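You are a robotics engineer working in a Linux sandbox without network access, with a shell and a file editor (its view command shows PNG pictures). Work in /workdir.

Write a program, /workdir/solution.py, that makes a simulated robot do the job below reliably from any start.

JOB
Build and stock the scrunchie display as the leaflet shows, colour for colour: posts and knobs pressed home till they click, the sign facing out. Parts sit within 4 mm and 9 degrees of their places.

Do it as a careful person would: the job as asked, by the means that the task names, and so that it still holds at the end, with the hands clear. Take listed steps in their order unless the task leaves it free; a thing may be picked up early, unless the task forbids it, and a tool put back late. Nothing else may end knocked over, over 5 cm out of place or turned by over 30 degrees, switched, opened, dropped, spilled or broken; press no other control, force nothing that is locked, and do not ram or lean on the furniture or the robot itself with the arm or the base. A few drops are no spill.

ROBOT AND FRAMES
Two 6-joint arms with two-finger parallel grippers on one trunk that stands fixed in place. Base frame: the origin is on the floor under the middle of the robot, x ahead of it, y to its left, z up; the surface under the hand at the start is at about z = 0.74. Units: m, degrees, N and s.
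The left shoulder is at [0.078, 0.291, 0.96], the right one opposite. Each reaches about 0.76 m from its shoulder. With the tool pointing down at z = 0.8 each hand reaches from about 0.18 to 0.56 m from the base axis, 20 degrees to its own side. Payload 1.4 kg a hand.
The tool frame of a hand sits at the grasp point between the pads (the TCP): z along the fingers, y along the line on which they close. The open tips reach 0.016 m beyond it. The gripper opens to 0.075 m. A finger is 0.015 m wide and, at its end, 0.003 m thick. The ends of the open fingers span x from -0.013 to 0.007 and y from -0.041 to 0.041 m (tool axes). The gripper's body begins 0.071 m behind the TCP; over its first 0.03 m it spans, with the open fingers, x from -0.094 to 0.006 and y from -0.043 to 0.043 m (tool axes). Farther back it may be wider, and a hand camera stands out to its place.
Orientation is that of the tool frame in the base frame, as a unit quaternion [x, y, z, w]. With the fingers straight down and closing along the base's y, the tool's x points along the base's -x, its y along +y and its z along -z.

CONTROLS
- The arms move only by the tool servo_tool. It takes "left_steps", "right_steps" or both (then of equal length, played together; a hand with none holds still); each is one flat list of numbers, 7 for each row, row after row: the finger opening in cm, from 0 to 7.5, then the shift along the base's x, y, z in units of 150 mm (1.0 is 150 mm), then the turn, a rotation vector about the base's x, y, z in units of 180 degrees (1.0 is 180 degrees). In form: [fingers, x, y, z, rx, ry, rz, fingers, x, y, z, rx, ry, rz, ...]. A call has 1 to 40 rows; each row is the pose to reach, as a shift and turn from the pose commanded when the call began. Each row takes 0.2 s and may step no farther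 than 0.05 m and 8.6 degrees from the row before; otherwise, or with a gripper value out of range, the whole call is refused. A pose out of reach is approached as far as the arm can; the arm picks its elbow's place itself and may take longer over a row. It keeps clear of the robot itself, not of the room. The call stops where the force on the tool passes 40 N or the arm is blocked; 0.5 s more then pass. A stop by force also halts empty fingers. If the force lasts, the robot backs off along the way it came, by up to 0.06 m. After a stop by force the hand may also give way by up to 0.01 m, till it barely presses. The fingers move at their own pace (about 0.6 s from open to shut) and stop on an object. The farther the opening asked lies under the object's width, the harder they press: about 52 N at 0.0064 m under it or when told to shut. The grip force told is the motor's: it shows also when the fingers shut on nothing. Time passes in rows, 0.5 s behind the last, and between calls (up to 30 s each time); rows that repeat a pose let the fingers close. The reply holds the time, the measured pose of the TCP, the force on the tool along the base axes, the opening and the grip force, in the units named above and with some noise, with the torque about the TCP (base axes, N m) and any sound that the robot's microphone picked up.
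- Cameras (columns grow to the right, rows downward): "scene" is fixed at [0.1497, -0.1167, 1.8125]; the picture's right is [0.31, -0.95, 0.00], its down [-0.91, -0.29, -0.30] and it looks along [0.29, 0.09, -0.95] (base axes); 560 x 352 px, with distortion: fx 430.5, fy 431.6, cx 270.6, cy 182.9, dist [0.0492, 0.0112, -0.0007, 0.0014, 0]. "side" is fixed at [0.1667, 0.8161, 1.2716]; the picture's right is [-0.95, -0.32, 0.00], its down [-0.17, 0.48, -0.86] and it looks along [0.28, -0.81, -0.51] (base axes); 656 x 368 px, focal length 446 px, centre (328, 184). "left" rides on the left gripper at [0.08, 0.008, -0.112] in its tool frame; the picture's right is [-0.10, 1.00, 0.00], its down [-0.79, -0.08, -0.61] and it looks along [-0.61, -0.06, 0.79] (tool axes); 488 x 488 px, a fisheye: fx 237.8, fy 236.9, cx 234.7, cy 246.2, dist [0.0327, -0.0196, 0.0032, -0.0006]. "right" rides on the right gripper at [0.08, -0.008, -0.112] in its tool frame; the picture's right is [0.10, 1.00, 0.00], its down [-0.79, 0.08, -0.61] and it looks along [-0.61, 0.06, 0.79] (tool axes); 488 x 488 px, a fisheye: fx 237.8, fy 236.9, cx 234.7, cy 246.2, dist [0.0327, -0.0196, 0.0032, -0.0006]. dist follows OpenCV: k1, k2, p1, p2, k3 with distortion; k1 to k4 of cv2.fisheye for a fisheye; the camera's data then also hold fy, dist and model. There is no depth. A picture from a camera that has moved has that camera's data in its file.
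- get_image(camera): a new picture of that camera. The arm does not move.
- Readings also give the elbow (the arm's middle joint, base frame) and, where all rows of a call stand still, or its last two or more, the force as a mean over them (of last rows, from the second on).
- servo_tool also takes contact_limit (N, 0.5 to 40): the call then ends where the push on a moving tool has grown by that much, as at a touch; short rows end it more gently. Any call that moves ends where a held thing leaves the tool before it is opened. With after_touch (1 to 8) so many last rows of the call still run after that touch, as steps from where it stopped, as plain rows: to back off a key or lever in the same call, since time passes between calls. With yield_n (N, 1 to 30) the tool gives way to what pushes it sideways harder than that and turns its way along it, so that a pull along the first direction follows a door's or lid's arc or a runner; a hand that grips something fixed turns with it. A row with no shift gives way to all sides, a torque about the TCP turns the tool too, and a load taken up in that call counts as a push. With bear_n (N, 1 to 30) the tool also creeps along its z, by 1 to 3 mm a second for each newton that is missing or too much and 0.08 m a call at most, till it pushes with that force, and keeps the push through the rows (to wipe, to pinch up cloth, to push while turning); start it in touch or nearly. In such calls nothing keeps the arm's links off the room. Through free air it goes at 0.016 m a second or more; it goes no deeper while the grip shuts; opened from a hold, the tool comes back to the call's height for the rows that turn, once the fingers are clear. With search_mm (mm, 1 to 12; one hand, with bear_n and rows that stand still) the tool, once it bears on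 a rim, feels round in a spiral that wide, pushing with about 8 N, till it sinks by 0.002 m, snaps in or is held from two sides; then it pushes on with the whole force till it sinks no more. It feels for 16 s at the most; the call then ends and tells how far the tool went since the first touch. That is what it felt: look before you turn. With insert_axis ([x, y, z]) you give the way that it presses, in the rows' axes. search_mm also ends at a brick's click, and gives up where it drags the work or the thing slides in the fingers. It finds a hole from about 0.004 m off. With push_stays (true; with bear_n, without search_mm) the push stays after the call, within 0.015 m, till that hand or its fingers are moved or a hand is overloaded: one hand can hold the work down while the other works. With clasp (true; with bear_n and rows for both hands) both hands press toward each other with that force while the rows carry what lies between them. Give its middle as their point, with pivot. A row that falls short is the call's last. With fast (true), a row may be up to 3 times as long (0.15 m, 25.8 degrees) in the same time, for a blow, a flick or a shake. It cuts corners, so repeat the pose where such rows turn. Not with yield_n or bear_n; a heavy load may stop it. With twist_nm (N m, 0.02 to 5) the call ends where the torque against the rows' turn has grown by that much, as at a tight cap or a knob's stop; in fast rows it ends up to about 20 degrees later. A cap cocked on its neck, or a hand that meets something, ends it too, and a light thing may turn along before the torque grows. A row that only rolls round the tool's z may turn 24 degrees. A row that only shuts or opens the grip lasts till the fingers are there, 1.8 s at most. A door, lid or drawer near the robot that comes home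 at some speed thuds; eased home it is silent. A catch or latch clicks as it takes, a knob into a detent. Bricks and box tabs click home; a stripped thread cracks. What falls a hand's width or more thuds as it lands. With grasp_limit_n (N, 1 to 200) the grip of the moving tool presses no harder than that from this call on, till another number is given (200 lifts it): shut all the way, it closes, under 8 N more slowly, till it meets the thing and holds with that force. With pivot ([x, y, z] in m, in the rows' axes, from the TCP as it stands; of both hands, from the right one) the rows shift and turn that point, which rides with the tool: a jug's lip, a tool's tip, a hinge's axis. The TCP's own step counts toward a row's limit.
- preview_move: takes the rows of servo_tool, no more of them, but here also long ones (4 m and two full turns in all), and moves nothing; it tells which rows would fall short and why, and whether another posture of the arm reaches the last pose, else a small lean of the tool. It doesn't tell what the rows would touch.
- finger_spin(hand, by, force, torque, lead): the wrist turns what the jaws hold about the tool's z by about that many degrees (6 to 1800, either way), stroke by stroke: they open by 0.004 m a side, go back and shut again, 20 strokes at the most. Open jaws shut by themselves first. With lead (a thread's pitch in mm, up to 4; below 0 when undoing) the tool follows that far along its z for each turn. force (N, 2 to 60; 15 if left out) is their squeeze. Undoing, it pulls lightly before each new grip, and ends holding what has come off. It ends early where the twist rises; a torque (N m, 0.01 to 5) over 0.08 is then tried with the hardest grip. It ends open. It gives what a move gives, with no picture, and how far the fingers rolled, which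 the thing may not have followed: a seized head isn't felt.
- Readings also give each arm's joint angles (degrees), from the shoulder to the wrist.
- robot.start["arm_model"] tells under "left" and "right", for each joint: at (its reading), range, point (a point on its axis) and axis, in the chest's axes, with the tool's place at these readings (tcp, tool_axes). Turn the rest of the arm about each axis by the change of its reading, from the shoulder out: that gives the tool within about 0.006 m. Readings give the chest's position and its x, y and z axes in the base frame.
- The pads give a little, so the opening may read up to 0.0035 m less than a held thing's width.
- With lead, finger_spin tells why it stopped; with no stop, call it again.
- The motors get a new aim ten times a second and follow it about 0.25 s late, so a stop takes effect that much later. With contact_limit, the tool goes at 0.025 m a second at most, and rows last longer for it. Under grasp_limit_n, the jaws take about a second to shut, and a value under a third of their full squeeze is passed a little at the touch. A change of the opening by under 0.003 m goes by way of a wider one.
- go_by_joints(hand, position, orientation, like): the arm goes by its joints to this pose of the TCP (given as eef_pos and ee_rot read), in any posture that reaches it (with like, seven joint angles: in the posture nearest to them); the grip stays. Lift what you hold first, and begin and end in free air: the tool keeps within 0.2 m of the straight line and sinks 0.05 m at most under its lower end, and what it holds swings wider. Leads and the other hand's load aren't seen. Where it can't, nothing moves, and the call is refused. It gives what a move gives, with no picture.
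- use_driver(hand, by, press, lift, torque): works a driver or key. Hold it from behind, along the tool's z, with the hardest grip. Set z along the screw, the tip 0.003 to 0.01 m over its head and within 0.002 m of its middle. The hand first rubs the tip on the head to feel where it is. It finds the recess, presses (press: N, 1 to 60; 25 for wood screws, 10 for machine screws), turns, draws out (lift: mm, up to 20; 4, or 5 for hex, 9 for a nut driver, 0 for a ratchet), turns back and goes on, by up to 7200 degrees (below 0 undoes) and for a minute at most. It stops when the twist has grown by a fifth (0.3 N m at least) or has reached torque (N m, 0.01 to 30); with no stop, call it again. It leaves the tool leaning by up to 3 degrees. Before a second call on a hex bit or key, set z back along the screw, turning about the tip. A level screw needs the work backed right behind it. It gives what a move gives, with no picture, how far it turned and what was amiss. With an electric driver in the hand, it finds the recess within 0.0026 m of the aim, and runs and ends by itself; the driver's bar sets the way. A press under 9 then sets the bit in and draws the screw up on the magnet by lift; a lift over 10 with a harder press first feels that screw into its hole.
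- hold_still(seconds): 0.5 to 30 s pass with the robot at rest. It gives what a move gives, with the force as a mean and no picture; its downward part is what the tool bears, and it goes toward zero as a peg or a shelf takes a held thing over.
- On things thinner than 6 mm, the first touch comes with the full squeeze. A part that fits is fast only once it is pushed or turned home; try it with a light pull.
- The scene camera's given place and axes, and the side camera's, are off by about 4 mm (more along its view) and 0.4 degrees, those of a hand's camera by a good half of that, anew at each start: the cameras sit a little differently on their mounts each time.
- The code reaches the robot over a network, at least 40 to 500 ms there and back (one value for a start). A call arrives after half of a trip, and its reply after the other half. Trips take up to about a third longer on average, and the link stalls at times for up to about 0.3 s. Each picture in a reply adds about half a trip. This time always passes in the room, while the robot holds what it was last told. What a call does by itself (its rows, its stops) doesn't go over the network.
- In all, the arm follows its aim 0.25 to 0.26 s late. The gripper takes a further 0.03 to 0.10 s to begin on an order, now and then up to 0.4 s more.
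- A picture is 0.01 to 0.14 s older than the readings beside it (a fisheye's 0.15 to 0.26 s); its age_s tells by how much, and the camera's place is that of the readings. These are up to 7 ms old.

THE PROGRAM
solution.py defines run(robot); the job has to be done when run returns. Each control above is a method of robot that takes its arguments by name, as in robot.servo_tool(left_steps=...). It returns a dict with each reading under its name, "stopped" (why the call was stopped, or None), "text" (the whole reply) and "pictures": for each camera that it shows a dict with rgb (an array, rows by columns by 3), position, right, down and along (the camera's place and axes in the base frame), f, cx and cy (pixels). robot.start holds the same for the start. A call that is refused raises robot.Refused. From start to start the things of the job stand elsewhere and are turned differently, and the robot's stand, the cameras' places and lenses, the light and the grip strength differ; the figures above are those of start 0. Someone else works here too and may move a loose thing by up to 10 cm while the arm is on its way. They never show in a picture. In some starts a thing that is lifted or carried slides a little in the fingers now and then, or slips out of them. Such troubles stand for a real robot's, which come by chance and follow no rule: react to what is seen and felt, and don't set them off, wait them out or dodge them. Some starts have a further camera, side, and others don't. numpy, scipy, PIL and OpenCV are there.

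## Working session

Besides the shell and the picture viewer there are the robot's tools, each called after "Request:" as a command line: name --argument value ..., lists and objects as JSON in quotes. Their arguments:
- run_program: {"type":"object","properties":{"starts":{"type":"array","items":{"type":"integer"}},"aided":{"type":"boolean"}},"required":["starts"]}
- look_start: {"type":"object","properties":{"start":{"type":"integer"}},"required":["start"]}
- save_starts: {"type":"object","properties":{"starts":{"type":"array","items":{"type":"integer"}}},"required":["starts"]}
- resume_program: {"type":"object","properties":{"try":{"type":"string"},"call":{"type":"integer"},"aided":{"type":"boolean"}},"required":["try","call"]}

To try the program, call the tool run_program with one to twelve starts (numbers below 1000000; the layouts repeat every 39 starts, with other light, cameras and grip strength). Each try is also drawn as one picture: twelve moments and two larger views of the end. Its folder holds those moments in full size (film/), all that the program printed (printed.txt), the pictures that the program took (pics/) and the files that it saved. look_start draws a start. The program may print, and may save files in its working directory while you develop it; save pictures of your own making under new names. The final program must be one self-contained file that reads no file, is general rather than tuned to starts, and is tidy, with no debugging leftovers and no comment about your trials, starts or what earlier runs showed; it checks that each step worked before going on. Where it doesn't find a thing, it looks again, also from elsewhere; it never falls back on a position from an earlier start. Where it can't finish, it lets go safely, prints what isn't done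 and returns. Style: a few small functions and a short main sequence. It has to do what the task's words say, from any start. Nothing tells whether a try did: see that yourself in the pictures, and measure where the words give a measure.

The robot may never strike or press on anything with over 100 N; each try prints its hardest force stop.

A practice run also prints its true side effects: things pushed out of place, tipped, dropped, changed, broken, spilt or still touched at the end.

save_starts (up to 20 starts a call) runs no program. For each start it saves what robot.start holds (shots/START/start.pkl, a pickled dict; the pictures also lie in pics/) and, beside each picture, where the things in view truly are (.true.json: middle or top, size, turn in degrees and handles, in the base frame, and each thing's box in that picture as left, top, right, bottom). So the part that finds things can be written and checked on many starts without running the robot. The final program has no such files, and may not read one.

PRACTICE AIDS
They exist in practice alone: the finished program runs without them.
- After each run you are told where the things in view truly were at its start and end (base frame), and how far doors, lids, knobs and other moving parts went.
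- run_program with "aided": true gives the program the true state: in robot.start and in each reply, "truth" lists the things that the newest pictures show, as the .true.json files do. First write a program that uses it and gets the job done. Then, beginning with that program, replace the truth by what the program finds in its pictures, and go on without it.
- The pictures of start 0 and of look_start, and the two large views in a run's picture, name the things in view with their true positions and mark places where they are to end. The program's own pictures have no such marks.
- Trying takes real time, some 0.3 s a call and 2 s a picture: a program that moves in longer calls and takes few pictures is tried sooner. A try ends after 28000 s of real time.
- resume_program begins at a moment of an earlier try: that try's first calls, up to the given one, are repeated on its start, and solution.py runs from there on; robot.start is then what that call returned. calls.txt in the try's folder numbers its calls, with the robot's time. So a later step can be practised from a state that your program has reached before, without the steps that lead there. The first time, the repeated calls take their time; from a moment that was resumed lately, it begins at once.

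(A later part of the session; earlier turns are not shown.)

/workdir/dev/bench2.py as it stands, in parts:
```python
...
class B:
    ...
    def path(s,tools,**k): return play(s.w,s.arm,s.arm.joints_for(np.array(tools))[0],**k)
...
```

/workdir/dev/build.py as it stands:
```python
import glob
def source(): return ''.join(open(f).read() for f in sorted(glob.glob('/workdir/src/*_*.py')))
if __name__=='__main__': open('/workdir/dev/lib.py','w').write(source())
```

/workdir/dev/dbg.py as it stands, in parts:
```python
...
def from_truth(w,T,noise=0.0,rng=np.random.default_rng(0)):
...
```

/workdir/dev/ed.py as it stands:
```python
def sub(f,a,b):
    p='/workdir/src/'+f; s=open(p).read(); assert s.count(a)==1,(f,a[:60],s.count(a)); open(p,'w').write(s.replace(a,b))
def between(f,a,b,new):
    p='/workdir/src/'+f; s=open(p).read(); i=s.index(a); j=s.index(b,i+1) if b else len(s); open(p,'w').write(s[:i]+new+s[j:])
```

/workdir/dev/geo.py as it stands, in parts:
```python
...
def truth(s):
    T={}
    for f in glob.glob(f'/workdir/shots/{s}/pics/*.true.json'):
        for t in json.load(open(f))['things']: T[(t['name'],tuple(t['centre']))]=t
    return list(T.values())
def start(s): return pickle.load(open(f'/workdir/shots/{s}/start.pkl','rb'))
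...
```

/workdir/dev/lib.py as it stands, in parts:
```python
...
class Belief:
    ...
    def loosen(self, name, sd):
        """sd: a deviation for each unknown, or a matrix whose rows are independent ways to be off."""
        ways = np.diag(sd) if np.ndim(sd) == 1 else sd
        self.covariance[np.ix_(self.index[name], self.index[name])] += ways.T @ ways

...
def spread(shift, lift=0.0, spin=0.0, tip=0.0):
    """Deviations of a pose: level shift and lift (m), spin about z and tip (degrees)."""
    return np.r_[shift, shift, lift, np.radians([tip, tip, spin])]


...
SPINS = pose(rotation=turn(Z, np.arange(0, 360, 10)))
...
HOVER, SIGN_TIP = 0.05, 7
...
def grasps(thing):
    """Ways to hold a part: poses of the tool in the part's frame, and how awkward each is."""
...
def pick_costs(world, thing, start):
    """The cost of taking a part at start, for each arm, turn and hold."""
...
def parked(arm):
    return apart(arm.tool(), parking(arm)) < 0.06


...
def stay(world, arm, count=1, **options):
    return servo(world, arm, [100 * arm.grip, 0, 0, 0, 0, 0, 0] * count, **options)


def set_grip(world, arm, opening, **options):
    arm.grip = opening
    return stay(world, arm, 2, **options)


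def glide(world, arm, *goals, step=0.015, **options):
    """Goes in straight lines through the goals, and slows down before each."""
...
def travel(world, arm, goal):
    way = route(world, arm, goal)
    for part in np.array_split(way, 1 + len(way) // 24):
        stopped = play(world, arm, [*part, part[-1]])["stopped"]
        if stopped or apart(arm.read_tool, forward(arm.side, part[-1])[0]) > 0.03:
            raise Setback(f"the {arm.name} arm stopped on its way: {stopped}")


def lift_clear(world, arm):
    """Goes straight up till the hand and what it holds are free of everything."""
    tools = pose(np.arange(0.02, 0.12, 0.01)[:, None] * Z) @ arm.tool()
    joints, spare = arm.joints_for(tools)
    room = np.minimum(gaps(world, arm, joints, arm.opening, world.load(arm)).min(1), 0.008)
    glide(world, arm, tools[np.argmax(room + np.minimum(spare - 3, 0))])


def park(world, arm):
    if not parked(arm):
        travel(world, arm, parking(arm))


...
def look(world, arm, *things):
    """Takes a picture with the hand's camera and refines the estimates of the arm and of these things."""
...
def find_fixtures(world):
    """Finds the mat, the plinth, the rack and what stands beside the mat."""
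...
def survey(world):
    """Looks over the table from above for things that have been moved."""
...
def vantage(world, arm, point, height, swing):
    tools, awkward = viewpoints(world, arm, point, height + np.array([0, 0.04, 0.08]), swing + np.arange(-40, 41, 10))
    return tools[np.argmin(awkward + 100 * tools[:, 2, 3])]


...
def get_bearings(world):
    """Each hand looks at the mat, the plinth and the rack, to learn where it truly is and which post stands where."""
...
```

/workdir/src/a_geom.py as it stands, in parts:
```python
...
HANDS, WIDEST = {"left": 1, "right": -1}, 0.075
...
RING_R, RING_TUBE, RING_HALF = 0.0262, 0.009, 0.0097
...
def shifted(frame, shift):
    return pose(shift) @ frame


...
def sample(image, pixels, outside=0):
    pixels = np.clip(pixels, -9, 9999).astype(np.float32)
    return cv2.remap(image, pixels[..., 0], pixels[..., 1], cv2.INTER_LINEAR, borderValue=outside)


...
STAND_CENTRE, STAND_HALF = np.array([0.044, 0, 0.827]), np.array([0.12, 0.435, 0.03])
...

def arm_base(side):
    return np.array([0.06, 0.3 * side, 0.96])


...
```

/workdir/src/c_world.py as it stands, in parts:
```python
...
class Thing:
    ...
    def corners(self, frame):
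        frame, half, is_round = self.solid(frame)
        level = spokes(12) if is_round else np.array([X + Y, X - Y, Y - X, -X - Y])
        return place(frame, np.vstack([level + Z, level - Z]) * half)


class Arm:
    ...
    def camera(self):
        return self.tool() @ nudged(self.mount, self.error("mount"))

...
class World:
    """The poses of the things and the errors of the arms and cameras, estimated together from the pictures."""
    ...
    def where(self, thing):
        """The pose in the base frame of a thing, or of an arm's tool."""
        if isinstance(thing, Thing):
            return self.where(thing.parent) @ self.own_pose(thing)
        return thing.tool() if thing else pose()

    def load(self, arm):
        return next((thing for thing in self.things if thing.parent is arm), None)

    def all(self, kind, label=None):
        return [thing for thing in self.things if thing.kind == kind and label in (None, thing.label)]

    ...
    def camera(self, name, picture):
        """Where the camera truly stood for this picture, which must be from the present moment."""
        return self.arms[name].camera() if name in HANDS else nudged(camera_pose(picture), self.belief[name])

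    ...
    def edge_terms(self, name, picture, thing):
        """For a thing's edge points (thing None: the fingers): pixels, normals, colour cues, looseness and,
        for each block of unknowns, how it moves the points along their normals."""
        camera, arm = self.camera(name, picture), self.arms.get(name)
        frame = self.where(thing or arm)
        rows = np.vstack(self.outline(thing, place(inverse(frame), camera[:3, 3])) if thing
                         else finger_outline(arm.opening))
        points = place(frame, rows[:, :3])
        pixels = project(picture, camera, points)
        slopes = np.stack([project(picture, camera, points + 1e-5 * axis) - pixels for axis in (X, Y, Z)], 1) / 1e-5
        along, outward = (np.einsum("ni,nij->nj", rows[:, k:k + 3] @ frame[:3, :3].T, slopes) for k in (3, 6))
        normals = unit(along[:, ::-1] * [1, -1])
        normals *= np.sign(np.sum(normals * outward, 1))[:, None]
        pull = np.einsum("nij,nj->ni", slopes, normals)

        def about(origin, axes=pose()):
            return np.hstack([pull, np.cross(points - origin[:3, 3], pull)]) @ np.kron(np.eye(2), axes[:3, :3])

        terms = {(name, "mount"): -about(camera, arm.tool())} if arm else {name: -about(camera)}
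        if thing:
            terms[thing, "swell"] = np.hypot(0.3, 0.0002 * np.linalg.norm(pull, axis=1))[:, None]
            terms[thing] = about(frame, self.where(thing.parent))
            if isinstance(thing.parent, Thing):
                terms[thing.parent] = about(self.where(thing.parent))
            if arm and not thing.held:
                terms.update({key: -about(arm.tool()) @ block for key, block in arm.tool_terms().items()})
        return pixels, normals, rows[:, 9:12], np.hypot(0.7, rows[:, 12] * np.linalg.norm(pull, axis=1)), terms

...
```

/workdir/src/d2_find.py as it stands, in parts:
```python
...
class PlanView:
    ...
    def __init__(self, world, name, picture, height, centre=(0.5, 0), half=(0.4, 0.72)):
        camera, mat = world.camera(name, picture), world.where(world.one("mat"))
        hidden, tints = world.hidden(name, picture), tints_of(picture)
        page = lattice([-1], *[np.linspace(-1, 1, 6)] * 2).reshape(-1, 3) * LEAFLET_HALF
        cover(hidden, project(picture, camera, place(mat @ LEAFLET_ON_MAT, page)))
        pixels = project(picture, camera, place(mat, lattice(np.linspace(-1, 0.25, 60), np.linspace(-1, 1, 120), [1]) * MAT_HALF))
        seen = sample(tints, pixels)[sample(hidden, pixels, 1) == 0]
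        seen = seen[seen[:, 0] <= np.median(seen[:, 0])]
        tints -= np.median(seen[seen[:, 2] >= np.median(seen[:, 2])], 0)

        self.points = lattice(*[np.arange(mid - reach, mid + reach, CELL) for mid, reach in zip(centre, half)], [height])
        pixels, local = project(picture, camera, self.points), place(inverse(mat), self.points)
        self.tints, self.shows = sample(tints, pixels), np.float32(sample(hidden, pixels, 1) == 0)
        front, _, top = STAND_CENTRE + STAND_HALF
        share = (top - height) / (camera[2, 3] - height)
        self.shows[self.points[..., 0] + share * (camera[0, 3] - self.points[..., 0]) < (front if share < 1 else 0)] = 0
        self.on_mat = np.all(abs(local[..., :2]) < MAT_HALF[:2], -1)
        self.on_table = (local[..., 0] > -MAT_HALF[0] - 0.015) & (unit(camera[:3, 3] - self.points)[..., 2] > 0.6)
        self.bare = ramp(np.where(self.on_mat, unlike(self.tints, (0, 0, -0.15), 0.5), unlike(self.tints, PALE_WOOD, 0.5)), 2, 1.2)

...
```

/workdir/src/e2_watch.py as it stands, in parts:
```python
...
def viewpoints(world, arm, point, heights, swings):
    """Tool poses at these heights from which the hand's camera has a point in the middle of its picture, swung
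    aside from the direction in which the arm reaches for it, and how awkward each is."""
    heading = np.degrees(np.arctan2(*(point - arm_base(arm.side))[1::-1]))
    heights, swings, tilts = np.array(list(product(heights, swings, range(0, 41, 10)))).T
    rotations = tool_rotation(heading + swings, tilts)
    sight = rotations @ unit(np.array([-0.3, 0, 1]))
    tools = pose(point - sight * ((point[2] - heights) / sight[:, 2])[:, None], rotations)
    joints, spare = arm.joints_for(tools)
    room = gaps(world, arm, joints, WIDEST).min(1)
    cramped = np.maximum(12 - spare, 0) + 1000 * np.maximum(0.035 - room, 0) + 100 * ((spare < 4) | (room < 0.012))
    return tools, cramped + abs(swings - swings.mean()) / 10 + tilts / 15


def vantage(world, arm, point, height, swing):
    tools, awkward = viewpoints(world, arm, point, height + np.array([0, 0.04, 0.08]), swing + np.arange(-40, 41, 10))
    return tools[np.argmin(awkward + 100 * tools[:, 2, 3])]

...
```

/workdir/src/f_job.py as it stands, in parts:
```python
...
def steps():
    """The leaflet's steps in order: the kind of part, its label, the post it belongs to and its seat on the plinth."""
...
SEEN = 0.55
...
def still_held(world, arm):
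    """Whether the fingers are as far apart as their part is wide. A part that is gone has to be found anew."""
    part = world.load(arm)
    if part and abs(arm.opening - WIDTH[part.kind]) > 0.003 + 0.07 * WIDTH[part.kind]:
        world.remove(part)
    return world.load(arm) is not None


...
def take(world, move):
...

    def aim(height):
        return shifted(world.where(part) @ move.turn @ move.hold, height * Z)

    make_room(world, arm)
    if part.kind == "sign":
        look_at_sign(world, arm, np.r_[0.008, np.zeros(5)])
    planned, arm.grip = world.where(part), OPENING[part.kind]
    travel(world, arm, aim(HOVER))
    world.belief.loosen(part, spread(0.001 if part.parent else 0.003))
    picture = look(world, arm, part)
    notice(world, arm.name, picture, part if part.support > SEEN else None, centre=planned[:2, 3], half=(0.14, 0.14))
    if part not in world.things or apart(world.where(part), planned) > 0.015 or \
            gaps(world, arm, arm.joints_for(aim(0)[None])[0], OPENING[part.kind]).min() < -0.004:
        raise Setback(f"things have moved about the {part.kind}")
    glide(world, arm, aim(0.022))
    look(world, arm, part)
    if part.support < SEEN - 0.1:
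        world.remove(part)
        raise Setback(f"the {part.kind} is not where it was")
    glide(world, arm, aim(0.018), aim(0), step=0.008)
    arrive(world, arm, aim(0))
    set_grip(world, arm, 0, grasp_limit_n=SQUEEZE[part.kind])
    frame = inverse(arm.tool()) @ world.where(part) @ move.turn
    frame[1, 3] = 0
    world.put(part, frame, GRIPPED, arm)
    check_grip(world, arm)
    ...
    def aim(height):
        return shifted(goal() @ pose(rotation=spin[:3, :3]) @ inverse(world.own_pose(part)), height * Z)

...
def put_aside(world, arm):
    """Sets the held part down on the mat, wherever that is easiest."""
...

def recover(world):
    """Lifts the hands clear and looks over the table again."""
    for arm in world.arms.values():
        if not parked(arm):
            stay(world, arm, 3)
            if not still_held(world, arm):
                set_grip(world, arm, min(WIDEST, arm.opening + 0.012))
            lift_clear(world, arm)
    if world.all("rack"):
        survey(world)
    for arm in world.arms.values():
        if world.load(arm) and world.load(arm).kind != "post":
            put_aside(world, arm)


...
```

```bash
cd /workdir; cat src/b_vision.py; cat dev/full.py dev/harness.py dev/tr.sh dev/ed.py
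```

```text
# ---------------------------------------------------------------- outlines of the things

# How the logarithm of R, G and B changes from the inside of an edge to its outside.
ANY, BRIGHTER, WARMER = np.zeros(3), np.ones(3) / 3, np.array([3.0, -1.8, -1.2])
FINGER_FRONT = np.array([[0.0076, 0.0018, 0.0121], [0.0076, 0.0064, -0.0141], [0.0076, 0.0204, -0.0477]])
FINGER_BACK = np.array([[-0.0179, 0, 0], [-0.038, 0, -0.032]])
FINGER_ROOT = np.array([[0.007, 0.027, -0.062], [0.007, -0.002, -0.062], [-0.005, 0, 0.016]])


def edge(points, along, outward, cue, slack=0.0):
    """Rows of: point, direction along the edge, outward direction, colour cue, looseness of the model."""
    return np.hstack([np.broadcast_to(part, (len(points), np.size(part) if np.ndim(part) < 2 else 3))
                      for part in (points, along, outward, cue, slack)])


def line(a, b, outward, cue, step, slack=0.0):
    count = max(1, round(np.linalg.norm(b - a) / step))
    return edge(a + (np.arange(count)[:, None] + 0.5) / count * (b - a), unit(b - a), outward, cue, slack)


def spokes(count):
    return turn(Z, np.arange(count) * 360 / count) @ X


def rectangle(centre, half, step, cue_for):
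    """The four sides of a level rectangle; cue_for(a point of a side, its outward direction) gives the cue."""
    sides = [(centre + out * half, np.cross(Z, out) * half, out) for out in (X, -X, Y, -Y)]
    return [line(mid - arm, mid + arm, out, cue_for(mid, out), step) for mid, arm, out in sides]


def mat_outline(eye):
    rows = np.vstack(rectangle(0 * Z, MAT_HALF, 0.008, lambda mid, out: WARMER))
    rows[:, 2] = np.where(np.sum((eye - rows[:, :3]) * rows[:, 6:9], 1) > 0, -1, 1) * MAT_HALF[2]
    return [rows[(rows[:, 6] < 0.5) | (abs(rows[:, 1]) > 0.27)]]


def block_outline(half, eye):
    """The top of a wooden block: warmer than the mat behind it, brighter than its own sides."""
    return rectangle(half * Z, half, 0.005, lambda mid, out: -BRIGHTER if (eye - mid) @ out > 0 else -WARMER)


def plinth_outline(eye, open_holes, open_slot):
    top, ring = PLINTH_HALF * Z, spokes(12)
    rows = block_outline(PLINTH_HALF, eye)
    rows += [edge(top + [HOLE_X[name], HOLE_Y, 0] + HOLE_R * ring, np.cross(Z, ring), ring, BRIGHTER)
             for name in open_holes]
    return rows + rectangle(top + SLOT_Y * Y, SLOT_HALF, 0.004, lambda mid, out: BRIGHTER) * open_slot


def rod_outline(low, high, radius, eye, step):
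    across = unit(np.cross(Z, eye))
    return [line(low * Z + out * radius, high * Z + out * radius, out, ANY, step) for out in (across, -across)]


def rim_outline(height, radius, eye, end):
    """The half of a rod's upper (end 1) or lower (end -1) rim that shows against the background."""
    ring = spokes(16)
    ring = ring[ring @ unit(eye * [1, 1, 0]) * end * np.sign(eye[2] - height) < -0.3]
    return [edge(height * Z + radius * ring, np.cross(Z, ring), ring, ANY, 0.0003)]


def post_outline(length, eye, free_tenon):
    """A post's origin is the middle of the shoulder above its tenon."""
    top = length - TENON
    rows = rod_outline(0.002, top - PEG - 0.002, POST_R, eye, 0.003) + rod_outline(top - 0.004, top, PEG_R, eye, 0.002)
    rows += rim_outline(top - 0.0005, PEG_R, eye, 1) + rim_outline(0, POST_R, eye, -1)
    if free_tenon:
        rows += rod_outline(-TENON + 0.002, -0.006, TENON_R, eye, 0.002) + rim_outline(-TENON + 0.001, TENON_R, eye, -1)
    return rows


def ring_outline(eye):
    ring = spokes(48)
    core, along = ring * (RING_R - RING_TUBE), np.cross(Z, ring)
    out = unit(np.cross(along, eye - core))
    out *= np.sign(np.sum(out * ring, 1))[:, None]
    return [edge(core + RING_TUBE * out, along, out, ANY, 0.0011)]


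def knob_outline(eye):
    view = unit(eye)
    side = unit(np.cross(view, X + 0.01 * Y))
    out = spokes(40)[:, :2] @ [side, np.cross(view, side)]
    points = KNOB_R * (out + view * KNOB_R / np.linalg.norm(eye))
    return [edge(points, np.cross(view, out), out, ANY, 0.0002)[abs(points[:, 2]) < KNOB_HALF - 0.002]]


def sign_outline(eye, sunk):
    """The edges between a face that shows and one that does not; sunk is how much of the foot is hidden."""
    rows = []
    for a, b in ((X, Y), (X, Z), (Y, Z)):
        arm = np.cross(a, b) * SIGN_HALF
        for face, other in [(i * a, j * b) for i in (1, -1) for j in (1, -1)]:
            mid = (face + other) * SIGN_HALF
            if ((eye - mid) @ face > 0) != ((eye - mid) @ other > 0):
                rows.append(line(mid - arm, mid + arm, face + other, ANY, 0.003))
    return [part[part[:, 2] >= sunk - SIGN_HALF[2]] for part in rows]


def finger_outline(opening):
    rows = []
    for side in (1, -1):
        tip, knee, hip = (FINGER_FRONT + Y * opening / 2) * [1, side, 1]
        back = (FINGER_BACK + Y * opening / 2) * [1, side, 1]
        rows += [line(tip, knee, side * Y, BRIGHTER, 0.003), line(knee, hip, side * Y, BRIGHTER, 0.003),
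                 line(*back, -side * Y, BRIGHTER, 0.005), line(tip - side * 0.0015 * Y, tip, X + Z, BRIGHTER, 0.0005)]
    return rows


# ---------------------------------------------------------------- matching outlines with a picture

def find_edges(picture, hidden, pixels, normals, cues, reach):
    """Colour steps along the normal of each pixel: their distances from it, and how well each fits the cue (0 to 1)."""
    steps = np.arange(-reach - 3, reach + 4)
    rays = pixels[:, None] + steps[:, None] * normals[:, None]
    across, rgb = normals[:, None, ::-1] * [1, -1], picture["rgb"].astype(np.float32)
    colour = sum(sample(rgb, rays + k * across) for k in (-1, 0, 1)) / 3
    size = np.linalg.norm(gaussian_filter1d(colour, 0.8, axis=1, order=1), axis=2)
    slope = gaussian_filter1d(np.log(colour + 12), 1.0, axis=1, order=1)
    grey = slope.mean(2)
    fit = np.where(cues.any(1)[:, None], np.einsum("nsc,nc->ns", slope, cues),
                   np.hypot(0.6 * grey, 2.5 * np.linalg.norm(slope - grey[..., None], axis=2)))
    before, here, after = size[:, :-2], size[:, 1:-1], size[:, 2:]
    distance = steps[1:-1] + 0.5 * (before - after) / np.minimum(before - 2 * here + after, -1e-6)
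    clear = cv2.dilate(sample(hidden, rays, 1), np.ones((1, 5)))[:, 1:-1] == 0
    peak = (here > before) & (here >= after) & clear
    return np.where(peak, distance, 0), np.clip((fit[:, 1:-1] - 0.02) / 0.08, 0, 1) * peak, clear[:, reach + 2]


def settle(jacobian, covariance, distance, strength, floor, step, narrowing):
    """Pairs edge points with colour steps, from the prior's range down to the pixel.
    Returns the evidence (vector and information matrix) and how well each point is matched."""
    leeway = narrowing * np.sqrt(np.sum(jacobian @ covariance * jacobian, 1))
    for share in (1.2, 0.9, 0.7, 0.5, 0.35, 0.25, 0.17, 0.12, 0.08, 0.04, 0, 0):
        sigma = np.hypot(share * leeway, floor)
        near = strength * np.exp(-0.5 * ((distance - (jacobian @ step)[:, None]) / sigma[:, None]) ** 2)
        total = near.sum(1)
        support = total / (total + 0.15)
        target, weight = np.sum(near * distance, 1) / (total + 1e-9), support / (2.5 * sigma ** 2)
        evidence, information = jacobian.T @ (weight * target), jacobian.T @ (jacobian * weight[:, None])
        step = np.linalg.solve(np.eye(len(step)) + covariance @ information, covariance @ evidence)
    return evidence, information, support


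class Belief:
    """One Gaussian over named blocks of unknowns."""

    def __init__(self):
        self.index, self.mean, self.covariance = {}, np.zeros(0), np.zeros((0, 0))

    def __getitem__(self, name):
        return self.mean[self.index[name]]

    def restart(self, name, sd):
        if name not in self.index:
            self.index[name] = len(self.mean) + np.arange(len(sd))
            self.mean, self.covariance = np.pad(self.mean, (0, len(sd))), np.pad(self.covariance, (0, len(sd)))
        rows = self.index[name]
        self.mean[rows] = self.covariance[rows] = self.covariance[:, rows] = 0
        self.loosen(name, sd)

    def loosen(self, name, sd):
        """sd: a deviation for each unknown, or a matrix whose rows are independent ways to be off."""
        ways = np.diag(sd) if np.ndim(sd) == 1 else sd
        self.covariance[np.ix_(self.index[name], self.index[name])] += ways.T @ ways

    def forget(self, name):
        keep = np.setdiff1d(np.arange(len(self.mean)), self.index.pop(name))
        self.mean, self.covariance = self.mean[keep], self.covariance[np.ix_(keep, keep)]
        self.index = {key: np.searchsorted(keep, rows) for key, rows in self.index.items()}

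    def gain(self, rows, information):
        prior = self.covariance[np.ix_(rows, rows)]
        return self.covariance[:, rows] @ np.linalg.inv(np.eye(len(rows)) + information @ prior)


def spread(shift, lift=0.0, spin=0.0, tip=0.0):
    """Deviations of a pose: level shift and lift (m), spin about z and tip (degrees)."""
    return np.r_[shift, shift, lift, np.radians([tip, tip, spin])]
import sys; sys.path.insert(0,'/workdir/dev')
import harness
def run(robot): harness.go(robot,None,6)
"""dev wrappers: log calls, snapshots and overlays"""
import re, pickle, time, os, sys, cv2, traceback, functools, numpy as np
import lib, dbg
from lib import *
np.set_printoptions(precision=4,suppress=True,linewidth=200)
S={'n':0,'truth':None,'t0':time.time(),'w':None}
def log(*a):
    with open('trace.txt','a') as f: print(f"{S['n']:3d}",*a,file=f)
class Spy:
    def __init__(s,robot): s.r=robot; s.start=robot.start; s.Refused=robot.Refused; S['truth']=robot.start.get('truth')
    def __getattr__(s,n):
        def f(**k):
            o=getattr(s.r,n)(**k); S['n']+=1
            if o.get('truth'): S['truth']=o['truth']
            if n=='servo_tool':
                h='left' if 'left_steps' in k else 'right'; opt={a:b for a,b in k.items() if 'steps' not in a and a!='insert_axis'}
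                if o.get('stopped') or 'heard' in o or opt: log('  servo',h,opt,'stopped',str(o.get('stopped'))[-75:-40],'heard',o.get('heard'),'w',o[h+'_width'],'F',o[h+'_ft_force'],[v for a,v in o.items() if 'went' in a])
                extra=[l for l in o['text'].split('\n') if not re.match(r'(time|left_|right_|chest|truth|heard|left joints|right joints)',l)]
                if extra and len(extra[0])>3 and not o.get('stopped'): log('   text',str(extra)[:300])
            return o
        return f
def near(w,t):
    T=S['truth']
    if not T or t.kind not in PARTS+('plinth',): return ''
    f=t.solid(w.where(t))[0]; key={'ring':'scrunchie','post':str(t.label)+' post','knob':'knob','sign':'sign','plinth':'plinth'}[t.kind]
    c=[x for x in T if key in x['name']]
    if not c: return ''
    x=min(c,key=lambda x:np.linalg.norm(x['centre']-f[:3,3]))
    d=f[:3,3]-x['centre']
    if np.linalg.norm(d)>0.05: return ''
    return f"err {np.round(d*1000,1)} tilt {x['tilt']:.0f}/{np.degrees(np.arccos(min(1,f[2,2]))):.0f}"
_match=World.match
def match(w,name,pic,things):
    S['w']=w; probe=sys._getframe(1).f_code.co_name.startswith(('tell_','votes_'))
    if not probe:
        r,w.robot=w.robot,None; os.makedirs('snap',exist_ok=True); k=S['k']=S.get('k',0)+1
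        if S.get('snapn')!=S['n']: S['snapn']=S['n']; pickle.dump((w,name,pic,S['truth']),open(f'snap/{S["n"]:03d}_{name}.pkl','wb'))
        w.robot=r; before={t:w.where(t) for t in things if t}; tool=w.arms[name].tool() if name in HANDS else None
    _match(w,name,pic,things)
    if probe: return
    if S.get('ovn')!=S['n']: S['ovn']=S['n']; S['ov']=[]
    S['ov']+=[t for t in things if t not in S['ov']]; os.makedirs('ov',exist_ok=True)
    cv2.imwrite(f'ov/{S["n"]:03d}_{name}.jpg',dbg.overlay(w,name,pic,[t for t in S['ov'] if t is None or t in w.things])[:,:,::-1])
    log('   ',name,dbg.fmt(twist_between(tool,w.arms[name].tool())) if tool is not None and None in things else '',*[f"{t.kind[:3]} {t.support:.2f}/{t.in_view:.1f} "+(dbg.fmt(twist_between(before[t],w.where(t)))+' '+near(w,t) if t.kind in PARTS else '') for t in things if t])
def traced(name,show):
    f=getattr(lib,name)
    @functools.wraps(f)
    def g(*a,**k):
        o=f(*a,**k); log(name,show(o,*a,**k)); return o
    setattr(lib,name,g)
class Stop(BaseException): pass
def go(robot,main=None,limit=2):
    World.match=match
    traced('plan_move',lambda m,w,parts,goal,rise:f"{m.thing.kind} {m.thing.label} at {w.where(m.thing)[:3,3].round(3)} cost {m.cost:.1f} {m.arm.name} tilt {np.degrees(np.arctan2(-m.hold[2,0],-m.hold[2,2])):.0f} {'direct' if m.goal is goal else 'relay'}")
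    traced('sightings',lambda o,*a:[f"{l or k} {s:.2f} {p[0]:.3f},{p[1]:.3f}" for s,p,k,l in o])
    def nose_log(o,w,arm,*a):
        L=sys._getframe(2).f_locals
        if 'corner_place' in L: return f"{1000*L['corner_place']().round(4)}"
        if 'nose' not in L: return ''
        return f"{1000*(L['nose'](arm.tool())-L['nose'](L['aim'](L['rise'])))[:3,3].round(4)} rot {np.degrees(twist_between(L['aim'](0),arm.tool())[3:]).round(1)} far {L['farther']*1000:.1f}"
    traced('come_down',nose_log); traced('bear_down',nose_log)
    _glide=lib.glide
    def glide(w,arm,*a,**k):
        o=_glide(w,arm,*a,**k); L=sys._getframe(1).f_locals
        if sys._getframe(1).f_code.co_name=='slot_in': log('  slot',dbg.fmt(twist_between(pose(),inverse(L['aim'](0)@w.own_pose(L['sign']))@w.where(L['sign']))),'F',o[arm.name+'_ft_force'],'lag',(1000*(arm.command-arm.read_tool)[:3,3]).round(1))
        return o
    lib.glide=glide
    traced('tell_posts',lambda o,*a:o.round(0).tolist())
    def pr(*a):
        log('PRINT',*a); print(S['n'],*a); S['bad']=S.get('bad',0)+('Setback' in a[0])
        if S['bad']>=limit: raise Stop()
    lib.print=pr
    try: (main or lib.run)(Spy(robot))
    except Stop: pass
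    except Exception: traceback.print_exc(file=sys.stdout)
    print('calls',S['n'],'real',round(time.time()-S['t0']))
def restore(robot,run,call):
    import glob
    w,name,pic,S['truth']=pickle.load(open(glob.glob(f'/workdir/runs/{run}/snap/{call:03d}_*.pkl')[0],'rb')); w.robot=robot; w.clicked=False; S['n']=call
    if name in HANDS: w.match(name,pic,[None,w.one('mat'),w.one('plinth'),w.one('rack')])
    return w,name,pic

def resume(robot,run,call,first,last=99,limit=2):
    """go on with the job from step number first"""
    def main(r):
        w,name,pic=restore(r,run,call)
        for step in list(lib.steps())[first:last]: lib.attempt(w,lib.fit,*step)
        lib.overview(w)
    go(robot,main,limit)
#!/bin/bash
# tr.sh RUN from to [pattern]
grep -v "joints allow" /workdir/runs/$1/trace.txt | grep -v "mat .* pli" | awk -v a=$2 -v b=$3 '$1>=a && $1<=b' | grep -E "${4:-.}" | sed 's/stopped.*heard/heard/; s/  */ /g' | cut -c1-150
def sub(f,a,b):
    p='/workdir/src/'+f; s=open(p).read(); assert s.count(a)==1,(f,a[:60],s.count(a)); open(p,'w').write(s.replace(a,b))
def between(f,a,b,new):
    p='/workdir/src/'+f; s=open(p).read(); i=s.index(a); j=s.index(b,i+1) if b else len(s); open(p,'w').write(s[:i]+new+s[j:])
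```

```bash
cd /workdir/dev; cat t63.py; export OMP_NUM_THREADS=1 OPENBLAS_NUM_THREADS=1; python build.py; python t63.py 2>&1 | tail -20; ls ../runs | tail -12; ls ../shots/6 ../shots/6/pics
```

```text
from dbg import *
class F: start=geo.start(6)
w=World(F); from_truth(w,geo.truth(6)); pl=w.where(w.one('plinth')); print(pl[:3,3])
for r in w.all('ring')+w.all('knob'):
    if w.where(r)[0,3]<0.25:
        c=pick_costs(w,r,w.where(r))
        for a in (0,1):
            i,j=np.unravel_index(c[a].argmin(),c[a].shape); P=w.where(r)@SPINS[i]@grasps(r)[0][j]; arm=list(w.arms.values())[a]; J,sp=arm.joints_for(P[None])
            print(r.kind,r.label,w.where(r)[:3,3].round(3),arm.name,c[a].min().round(1),'z',P[:3,2].round(2),'x',P[:3,0].round(2),sp.round(),gaps(w,arm,J,0.073)[0,-2:].round(4))
[ 0.322 -0.02   0.766]
ring green [0.191 0.046 0.762] left 12.5 z [ 0.  0. -1.] x [-1.  0. -0.] [50.] [ 0.0077 -0.0005]
ring green [0.191 0.046 0.762] right 12.6 z [ 0.  0. -1.] x [-1.  0. -0.] [39.] [ 0.0077 -0.0005]
ring cream [ 0.231 -0.361  0.762] left inf z [-0.26  0.   -0.97] x [-0.97  0.    0.26] [-86.] [ 0.0021 -0.0005]
ring cream [ 0.231 -0.361  0.762] right 3.9 z [ 0. -0. -1.] x [-0.5   0.87 -0.  ] [27.] [0.0096 0.0221]
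ring gold [ 0.202 -0.156  0.762] left 12.6 z [ 0. -0. -1.] x [-0.98  0.17 -0.  ] [16.] [ 0.0077 -0.0005]
ring gold [ 0.202 -0.156  0.762] right 12.4 z [ 0.  0. -1.] x [-0.94 -0.34 -0.  ] [33.] [ 0.0077 -0.0005]
ring gold [0.234 0.217 0.762] left 3.6 z [ 0. -0. -1.] x [-0.5   0.87 -0.  ] [30.] [0.0126 0.0251]
ring gold [0.234 0.217 0.762] right 4.9 z [ 0.    0.5  -0.87] x [-0.   -0.87 -0.5 ] [25.] [0.0035 0.062 ]
019_start3
019_start5
020_start5
021_start5
022_start5
023_start5
024_start5
025_start5
026_start14
026_start25
026_start29
026_start3
../shots/6:
pics
start.pkl

../shots/6/pics:
000_left.json
000_left.png
000_left.true.json
000_right.json
000_right.png
000_right.true.json
000_scene.json
000_scene.png
000_scene.true.json
000_side.json
000_side.png
000_side.true.json
```

View /workdir/shots/6/pics/000_scene.png

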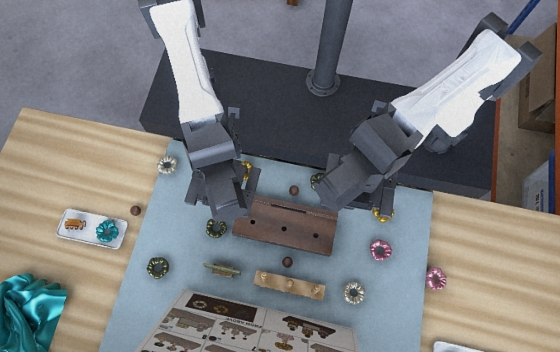

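View /workdir/shots/6/pics/000_side.png

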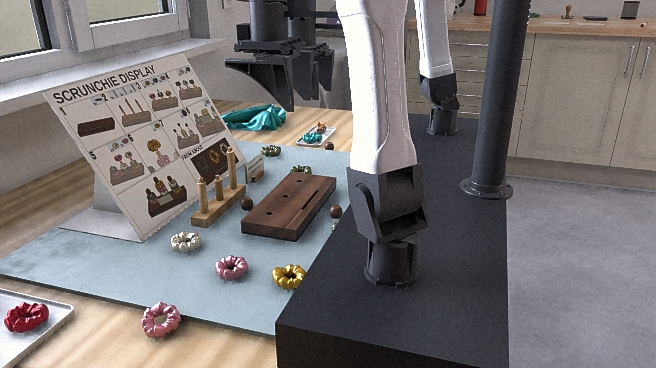

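```bash
cd /workdir/dev; cat > e70.py <<'EOF'
from ed import *
sub('a_geom.py','''def arm_base(side):''','''def behind_stand(points, camera):
    """Whether the robot's stand, which overhangs the table, hides these points."""
    (front, _, top), (x, _, z) = STAND_CENTRE + STAND_HALF, np.moveaxis(points, -1, 0)
    return x + np.clip((top - z) / (camera[2, 3] - z), 0, 1) * (camera[0, 3] - x) < front


def arm_base(side):''')
sub('c_world.py','''        pull = np.einsum("nij,nj->ni", slopes, normals)
''','''        pull = np.einsum("nij,nj->ni", slopes, normals)
        pixels[behind_stand(points, camera)] = -99
''')
sub('d2_find.py','''        self.tints, self.shows = sample(tints, pixels), np.float32(sample(hidden, pixels, 1) == 0)
        front, _, top = STAND_CENTRE + STAND_HALF
        share = (top - height) / (camera[2, 3] - height)
        self.shows[self.points[..., 0] + share * (camera[0, 3] - self.points[..., 0]) < (front if share < 1 else 0)] = 0
''','''        self.tints = sample(tints, pixels)
        self.shows = np.float32((sample(hidden, pixels, 1) == 0) & ~behind_stand(self.points, camera))
''')
sub('f_job.py','''    travel(world, arm, aim(HOVER))
    world.belief.loosen(part, spread(0.001 if part.parent else 0.003))
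''','''    blind = behind_stand(part.corners(planned), aim(0.022) @ arm.mount).mean() > 0.4
    travel(world, arm, vantage(world, arm, planned[:3, 3], 0.87, 0) if blind else aim(HOVER))
    world.belief.loosen(part, spread(0.001 if part.parent else 0.003))
''')
sub('f_job.py','''    glide(world, arm, aim(0.022))
    look(world, arm, part)
    if part.support < SEEN - 0.1:
''','''    if blind:
        travel(world, arm, aim(HOVER))
    glide(world, arm, aim(0.022))
    look(world, arm, *[part] * (not blind))
    if part.support < SEEN - 0.1:
''')
between('f_job.py','def recover(world):',None,'''def lift_hands(world):
    for arm in world.arms.values():
        if not parked(arm):
            stay(world, arm, 3)
            if not still_held(world, arm):
                set_grip(world, arm, min(WIDEST, arm.opening + 0.012))
            lift_clear(world, arm)


def recover(world):
    """Lifts the hands clear, looks over the table again and frees the hands of what they can pick up again."""
    lift_hands(world)
    if world.all("rack"):
        survey(world)
    for arm in world.arms.values():
        if world.load(arm) and world.load(arm).kind != "post":
            put_aside(world, arm)


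def attempt(world, action, *arguments):
    """Whether the action worked, at once or after a few setbacks."""
    for failures in range(6):
        try:
            if failures:
                recover(world)
            action(world, *arguments)
            return True
        except (Setback, world.robot.Refused) as reason:
            print("Setback:", reason)
    return False


def prepare(world):
    find_fixtures(world)
    get_bearings(world)


def withdraw(world):
    """Leaves on the mat what is still held, and takes both hands out of the way."""
    for arm in world.arms.values():
        if world.load(arm):
            put_aside(world, arm)
        park(world, arm)


def run(robot):
    world, undone = World(robot), list(steps())
    if attempt(world, prepare):
        while undone and attempt(world, fit, *undone[0]):
            undone.pop(0)
    attempt(world, withdraw)
    for kind, label, post, _ in undone:
        print("Not done:", *filter(None, (label, kind)), *(["for the", post, "post"] if kind in ("ring", "knob") else []))
''')
EOF
python e70.py; export OMP_NUM_THREADS=1 OPENBLAS_NUM_THREADS=1; python build.py; cat > t64.py <<'EOF'
from dbg import *
class F: start=geo.start(6)
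w=World(F); from_truth(w,geo.truth(6))
for r in w.all('ring')+w.all('knob'):
    if w.where(r)[0,3]<0.26:
        c=pick_costs(w,r,w.where(r))
        for a in (0,1):
            i,j=np.unravel_index(c[a].argmin(),c[a].shape); P=w.where(r)@SPINS[i]@grasps(r)[0][j]; arm=list(w.arms.values())[a]
            v=vantage(w,arm,w.where(r)[:3,3],0.87,0)
            print(r.kind,r.label,w.where(r)[:3,3].round(3),arm.name,c[a].min().round(1),[behind_stand(r.corners(w.where(r)),shifted(P,h*Z)@arm.mount).mean().round(2) for h in (0.05,0.022)],v[:3,3].round(2),(v@arm.mount)[:3,3].round(2),behind_stand(r.corners(w.where(r)),v@arm.mount).mean().round(2))
EOF
python t64.py
```

```text
ring green [0.191 0.046 0.762] left 12.5 [np.float64(1.0), np.float64(1.0)] [0.17 0.1  0.95] [0.14 0.17 1.06] 0.33
ring green [0.191 0.046 0.762] right 12.6 [np.float64(1.0), np.float64(1.0)] [ 0.25 -0.11  0.87] [ 0.29 -0.23  0.91] 0.0
ring cream [ 0.231 -0.361  0.762] left inf [np.float64(0.0), np.float64(0.0)] [ 0.25 -0.2   0.87] [ 0.27 -0.06  0.9 ] 0.0
ring cream [ 0.231 -0.361  0.762] right 3.9 [np.float64(0.0), np.float64(0.0)] [ 0.18 -0.34  0.95] [ 0.1  -0.32  1.06] 0.0
ring gold [ 0.202 -0.156  0.762] left 12.6 [np.float64(0.67), np.float64(1.0)] [ 0.25 -0.05  0.87] [0.3  0.06 0.93] 0.0
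ring gold [ 0.202 -0.156  0.762] right 12.4 [np.float64(0.58), np.float64(0.96)] [ 0.16 -0.2   0.95] [ 0.11 -0.26  1.06] 0.33
ring gold [0.234 0.217 0.762] left 3.6 [np.float64(0.0), np.float64(0.0)] [0.18 0.24 0.95] [0.11 0.28 1.06] 0.0
ring gold [0.234 0.217 0.762] right 4.9 [np.float64(0.0), np.float64(0.0)] [0.25 0.14 0.87] [0.28 0.03 0.95] 0.0
```

```bash
cd /workdir/dev; cat > e71.py <<'EOF'
from ed import *
between('a_geom.py','def behind_stand(','def arm_base(','''def behind_stand(points, camera):
    """Whether the robot's stand, which overhangs the table, hides these points."""
    (front, _, top), (x, _, z) = STAND_CENTRE + STAND_HALF, np.moveaxis(points, -1, 0)
    return x + np.clip((top - z) / (camera[..., 2, 3] - z), 0, 1) * (camera[..., 0, 3] - x) < front


''')
sub('e2_watch.py','''    return tools, cramped + abs(swings - swings.mean()) / 10 + tilts / 15


def vantage(world, arm, point, height, swing):
    tools, awkward = viewpoints(world, arm, point, height + np.array([0, 0.04, 0.08]), swing + np.arange(-40, 41, 10))
''','''    blind = behind_stand(point - RING_R * X, tools @ arm.mount)
    return tools, cramped + 20 * blind + abs(swings - swings.mean()) / 10 + tilts / 15


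def vantage(world, arm, point, height, swing, sweep=40):
    tools, awkward = viewpoints(world, arm, point, height + np.array([0, 0.04, 0.08]), swing + np.arange(-sweep, sweep + 1, 10))
''')
sub('f_job.py','vantage(world, arm, planned[:3, 3], 0.87, 0) if','vantage(world, arm, planned[:3, 3], 0.85, 0, 120) if')
EOF
python e71.py; export OMP_NUM_THREADS=1 OPENBLAS_NUM_THREADS=1; python build.py; sed -i 's/0.87,0)/0.85,0,120)/; s/\[behind_stand(r.corners(w.where(r)),shifted(P,h\*Z)@arm.mount).mean().round(2) for h in (0.05,0.022)\],//' t64.py; python t64.py; cat build.py; cat > ../solution.py <<'EOF'
import sys; sys.path.insert(0,'/workdir/dev'); from full import run
EOF
```

```text
ring green [0.191 0.046 0.762] left 12.5 [0.25 0.11 0.85] [0.35 0.2  0.91] 0.0
ring green [0.191 0.046 0.762] right 12.6 [ 0.26 -0.07  0.85] [ 0.33 -0.18  0.89] 0.0
ring cream [ 0.231 -0.361  0.762] left inf [ 0.27 -0.23  0.85] [ 0.31 -0.1   0.88] 0.0
ring cream [ 0.231 -0.361  0.762] right 3.9 [ 0.24 -0.3   0.89] [ 0.25 -0.2   0.99] 0.0
ring gold [ 0.202 -0.156  0.762] left 12.6 [ 0.25 -0.03  0.85] [0.31 0.09 0.88] 0.0
ring gold [ 0.202 -0.156  0.762] right 12.4 [ 0.2  -0.21  0.93] [ 0.2  -0.28  1.04] 0.0
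ring gold [0.234 0.217 0.762] left 3.6 [0.25 0.28 0.85] [0.29 0.39 0.93] 0.0
ring gold [0.234 0.217 0.762] right 4.9 [0.25 0.13 0.85] [0.28 0.01 0.91] 0.0
import glob
def source(): return ''.join(open(f).read() for f in sorted(glob.glob('/workdir/src/*_*.py')))
if __name__=='__main__': open('/workdir/dev/lib.py','w').write(source())
```

Request:
run_program --starts '[6,35]' --aided true

```text
start 6: the program ran to its end; ended at 987 s after 531 calls; force stops 0; side effects: none; picture: runs/027_start6/film.png
truly, at the start (base frame, m): display plinth middle [0.322, -0.02, 0.766], turned -90.0 degrees; pink sample scrunchie middle [0.373, 0.363, 0.756], turned 164.0 degrees; green sample scrunchie middle [0.368, -0.189, 0.762], turned -178.0 degrees; green sample scrunchie middle [0.191, 0.046, 0.762], turned -170.0 degrees; cream sample scrunchie middle [0.231, -0.361, 0.762], turned -179.0 degrees; pink sample scrunchie middle [0.335, 0.223, 0.762], turned 67.0 degrees; gold sample scrunchie middle [0.202, -0.156, 0.762], turned -89.0 degrees; gold sample scrunchie middle [0.234, 0.217, 0.762], turned 7.0 degrees; green sample scrunchie middle [0.495, -0.303, 0.762], turned -40.0 degrees; cream sample scrunchie middle [0.45, 0.174, 0.762], turned 2.0 degrees; name sign middle [0.467, -0.145, 0.778], turned -90.0 degrees; short post middle [0.467, 0.02, 0.79], turned -90.0 degrees; post knob middle [0.367, -0.407, 0.752], turned -15.0 degrees; tall post middle [0.467, -0.04, 0.81], turned -90.0 degrees; post knob middle [0.414, 0.005, 0.764], turned -178.0 degrees; medium post middle [0.467, 0.08, 0.8], turned -90.0 degrees
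truly, at the end (base frame, m): display plinth middle [0.322, -0.02, 0.766], turned -90.0 degrees; pink sample scrunchie middle [0.339, 0.059, 0.79], turned 12.0 degrees; green sample scrunchie middle [0.338, -0.02, 0.79], turned -127.0 degrees; green sample scrunchie middle [0.339, -0.1, 0.809], turned 30.0 degrees; cream sample scrunchie middle [0.339, -0.099, 0.829], turned -64.0 degrees; pink sample scrunchie middle [0.339, -0.02, 0.829], turned 27.0 degrees; gold sample scrunchie middle [0.339, -0.019, 0.848], turned -91.0 degrees; gold sample scrunchie middle [0.338, -0.099, 0.79], turned -93.0 degrees; green sample scrunchie middle [0.339, 0.059, 0.809], turned 40.0 degrees; cream sample scrunchie middle [0.339, -0.019, 0.809], turned 13.0 degrees; name sign middle [0.285, -0.019, 0.792], turned -90.0 degrees; short post middle [0.338, 0.06, 0.798], turned -51.0 degrees; post knob middle [0.338, -0.1, 0.857], turned 95.0 degrees; tall post middle [0.338, -0.02, 0.818], turned -121.0 degrees; post knob middle [0.338, 0.06, 0.837], turned -118.0 degrees; medium post middle [0.338, -0.1, 0.808], turned -90.0 degrees
290 Setback: the ring is not where it was
395 Setback: the knob is not where it was
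calls 531 real 1497

start 35: the program ran to its end; ended at 1357 s after 613 calls; force stops 0; side effects: stand base is still touched; stand post medium is still touched; picture: runs/027_start35/film.png
truly, at the start (base frame, m): display plinth middle [0.425, 0.049, 0.766], turned 96.0 degrees; pink sample scrunchie middle [0.23, 0.092, 0.762], turned -144.0 degrees; green sample scrunchie middle [0.522, -0.188, 0.762], turned -73.0 degrees; green sample scrunchie middle [0.262, -0.003, 0.762], turned 100.0 degrees; cream sample scrunchie middle [0.258, -0.354, 0.755], turned -178.0 degrees; pink sample scrunchie middle [0.545, 0.355, 0.762], turned 27.0 degrees; gold sample scrunchie middle [0.26, -0.238, 0.762], turned -103.0 degrees; gold sample scrunchie middle [0.329, 0.381, 0.762], turned 53.0 degrees; green sample scrunchie middle [0.333, -0.343, 0.757], turned 163.0 degrees; cream sample scrunchie middle [0.425, 0.245, 0.762], turned -7.0 degrees; name sign middle [0.517, -0.095, 0.778], turned -90.0 degrees; short post middle [0.517, 0.07, 0.79], turned -90.0 degrees; post knob middle [0.512, -0.253, 0.764], turned -94.0 degrees; tall post middle [0.517, 0.01, 0.81], turned -90.0 degrees; post knob middle [0.505, -0.353, 0.753], turned -141.0 degrees; medium post middle [0.517, 0.13, 0.8], turned -90.0 degrees
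truly, at the end (base frame, m): display plinth middle [0.423, 0.05, 0.766], turned 97.0 degrees; pink sample scrunchie middle [0.23, 0.092, 0.762], turned -144.0 degrees; green sample scrunchie middle [0.522, -0.188, 0.762], turned -73.0 degrees; green sample scrunchie middle [0.262, -0.003, 0.762], turned 100.0 degrees; cream sample scrunchie middle [0.258, -0.355, 0.754], turned 180.0 degrees; pink sample scrunchie middle [0.545, 0.355, 0.762], turned 27.0 degrees; gold sample scrunchie middle [0.26, -0.238, 0.762], turned -103.0 degrees; gold sample scrunchie middle [0.329, 0.381, 0.762], turned 53.0 degrees; green sample scrunchie middle [0.333, -0.344, 0.757], turned 163.0 degrees; cream sample scrunchie middle [0.425, 0.245, 0.762], turned -7.0 degrees; name sign middle [0.517, -0.095, 0.778], turned -90.0 degrees; short post middle [0.416, -0.032, 0.798], turned -54.0 degrees; post knob middle [0.512, -0.253, 0.764], turned -94.0 degrees; tall post middle [0.407, 0.048, 0.818], turned -94.0 degrees; post knob middle [0.505, -0.353, 0.753], turned -141.0 degrees; medium post middle [0.401, 0.129, 0.795], turned -114.0 degrees
176 Setback: the post does not go in
264 Setback: the post does not go in
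350 Setback: the post does not go in
437 Setback: the post does not go in
525 Setback: the post does not go in
613 Setback: the post does not go in
calls 613 real 2225
```

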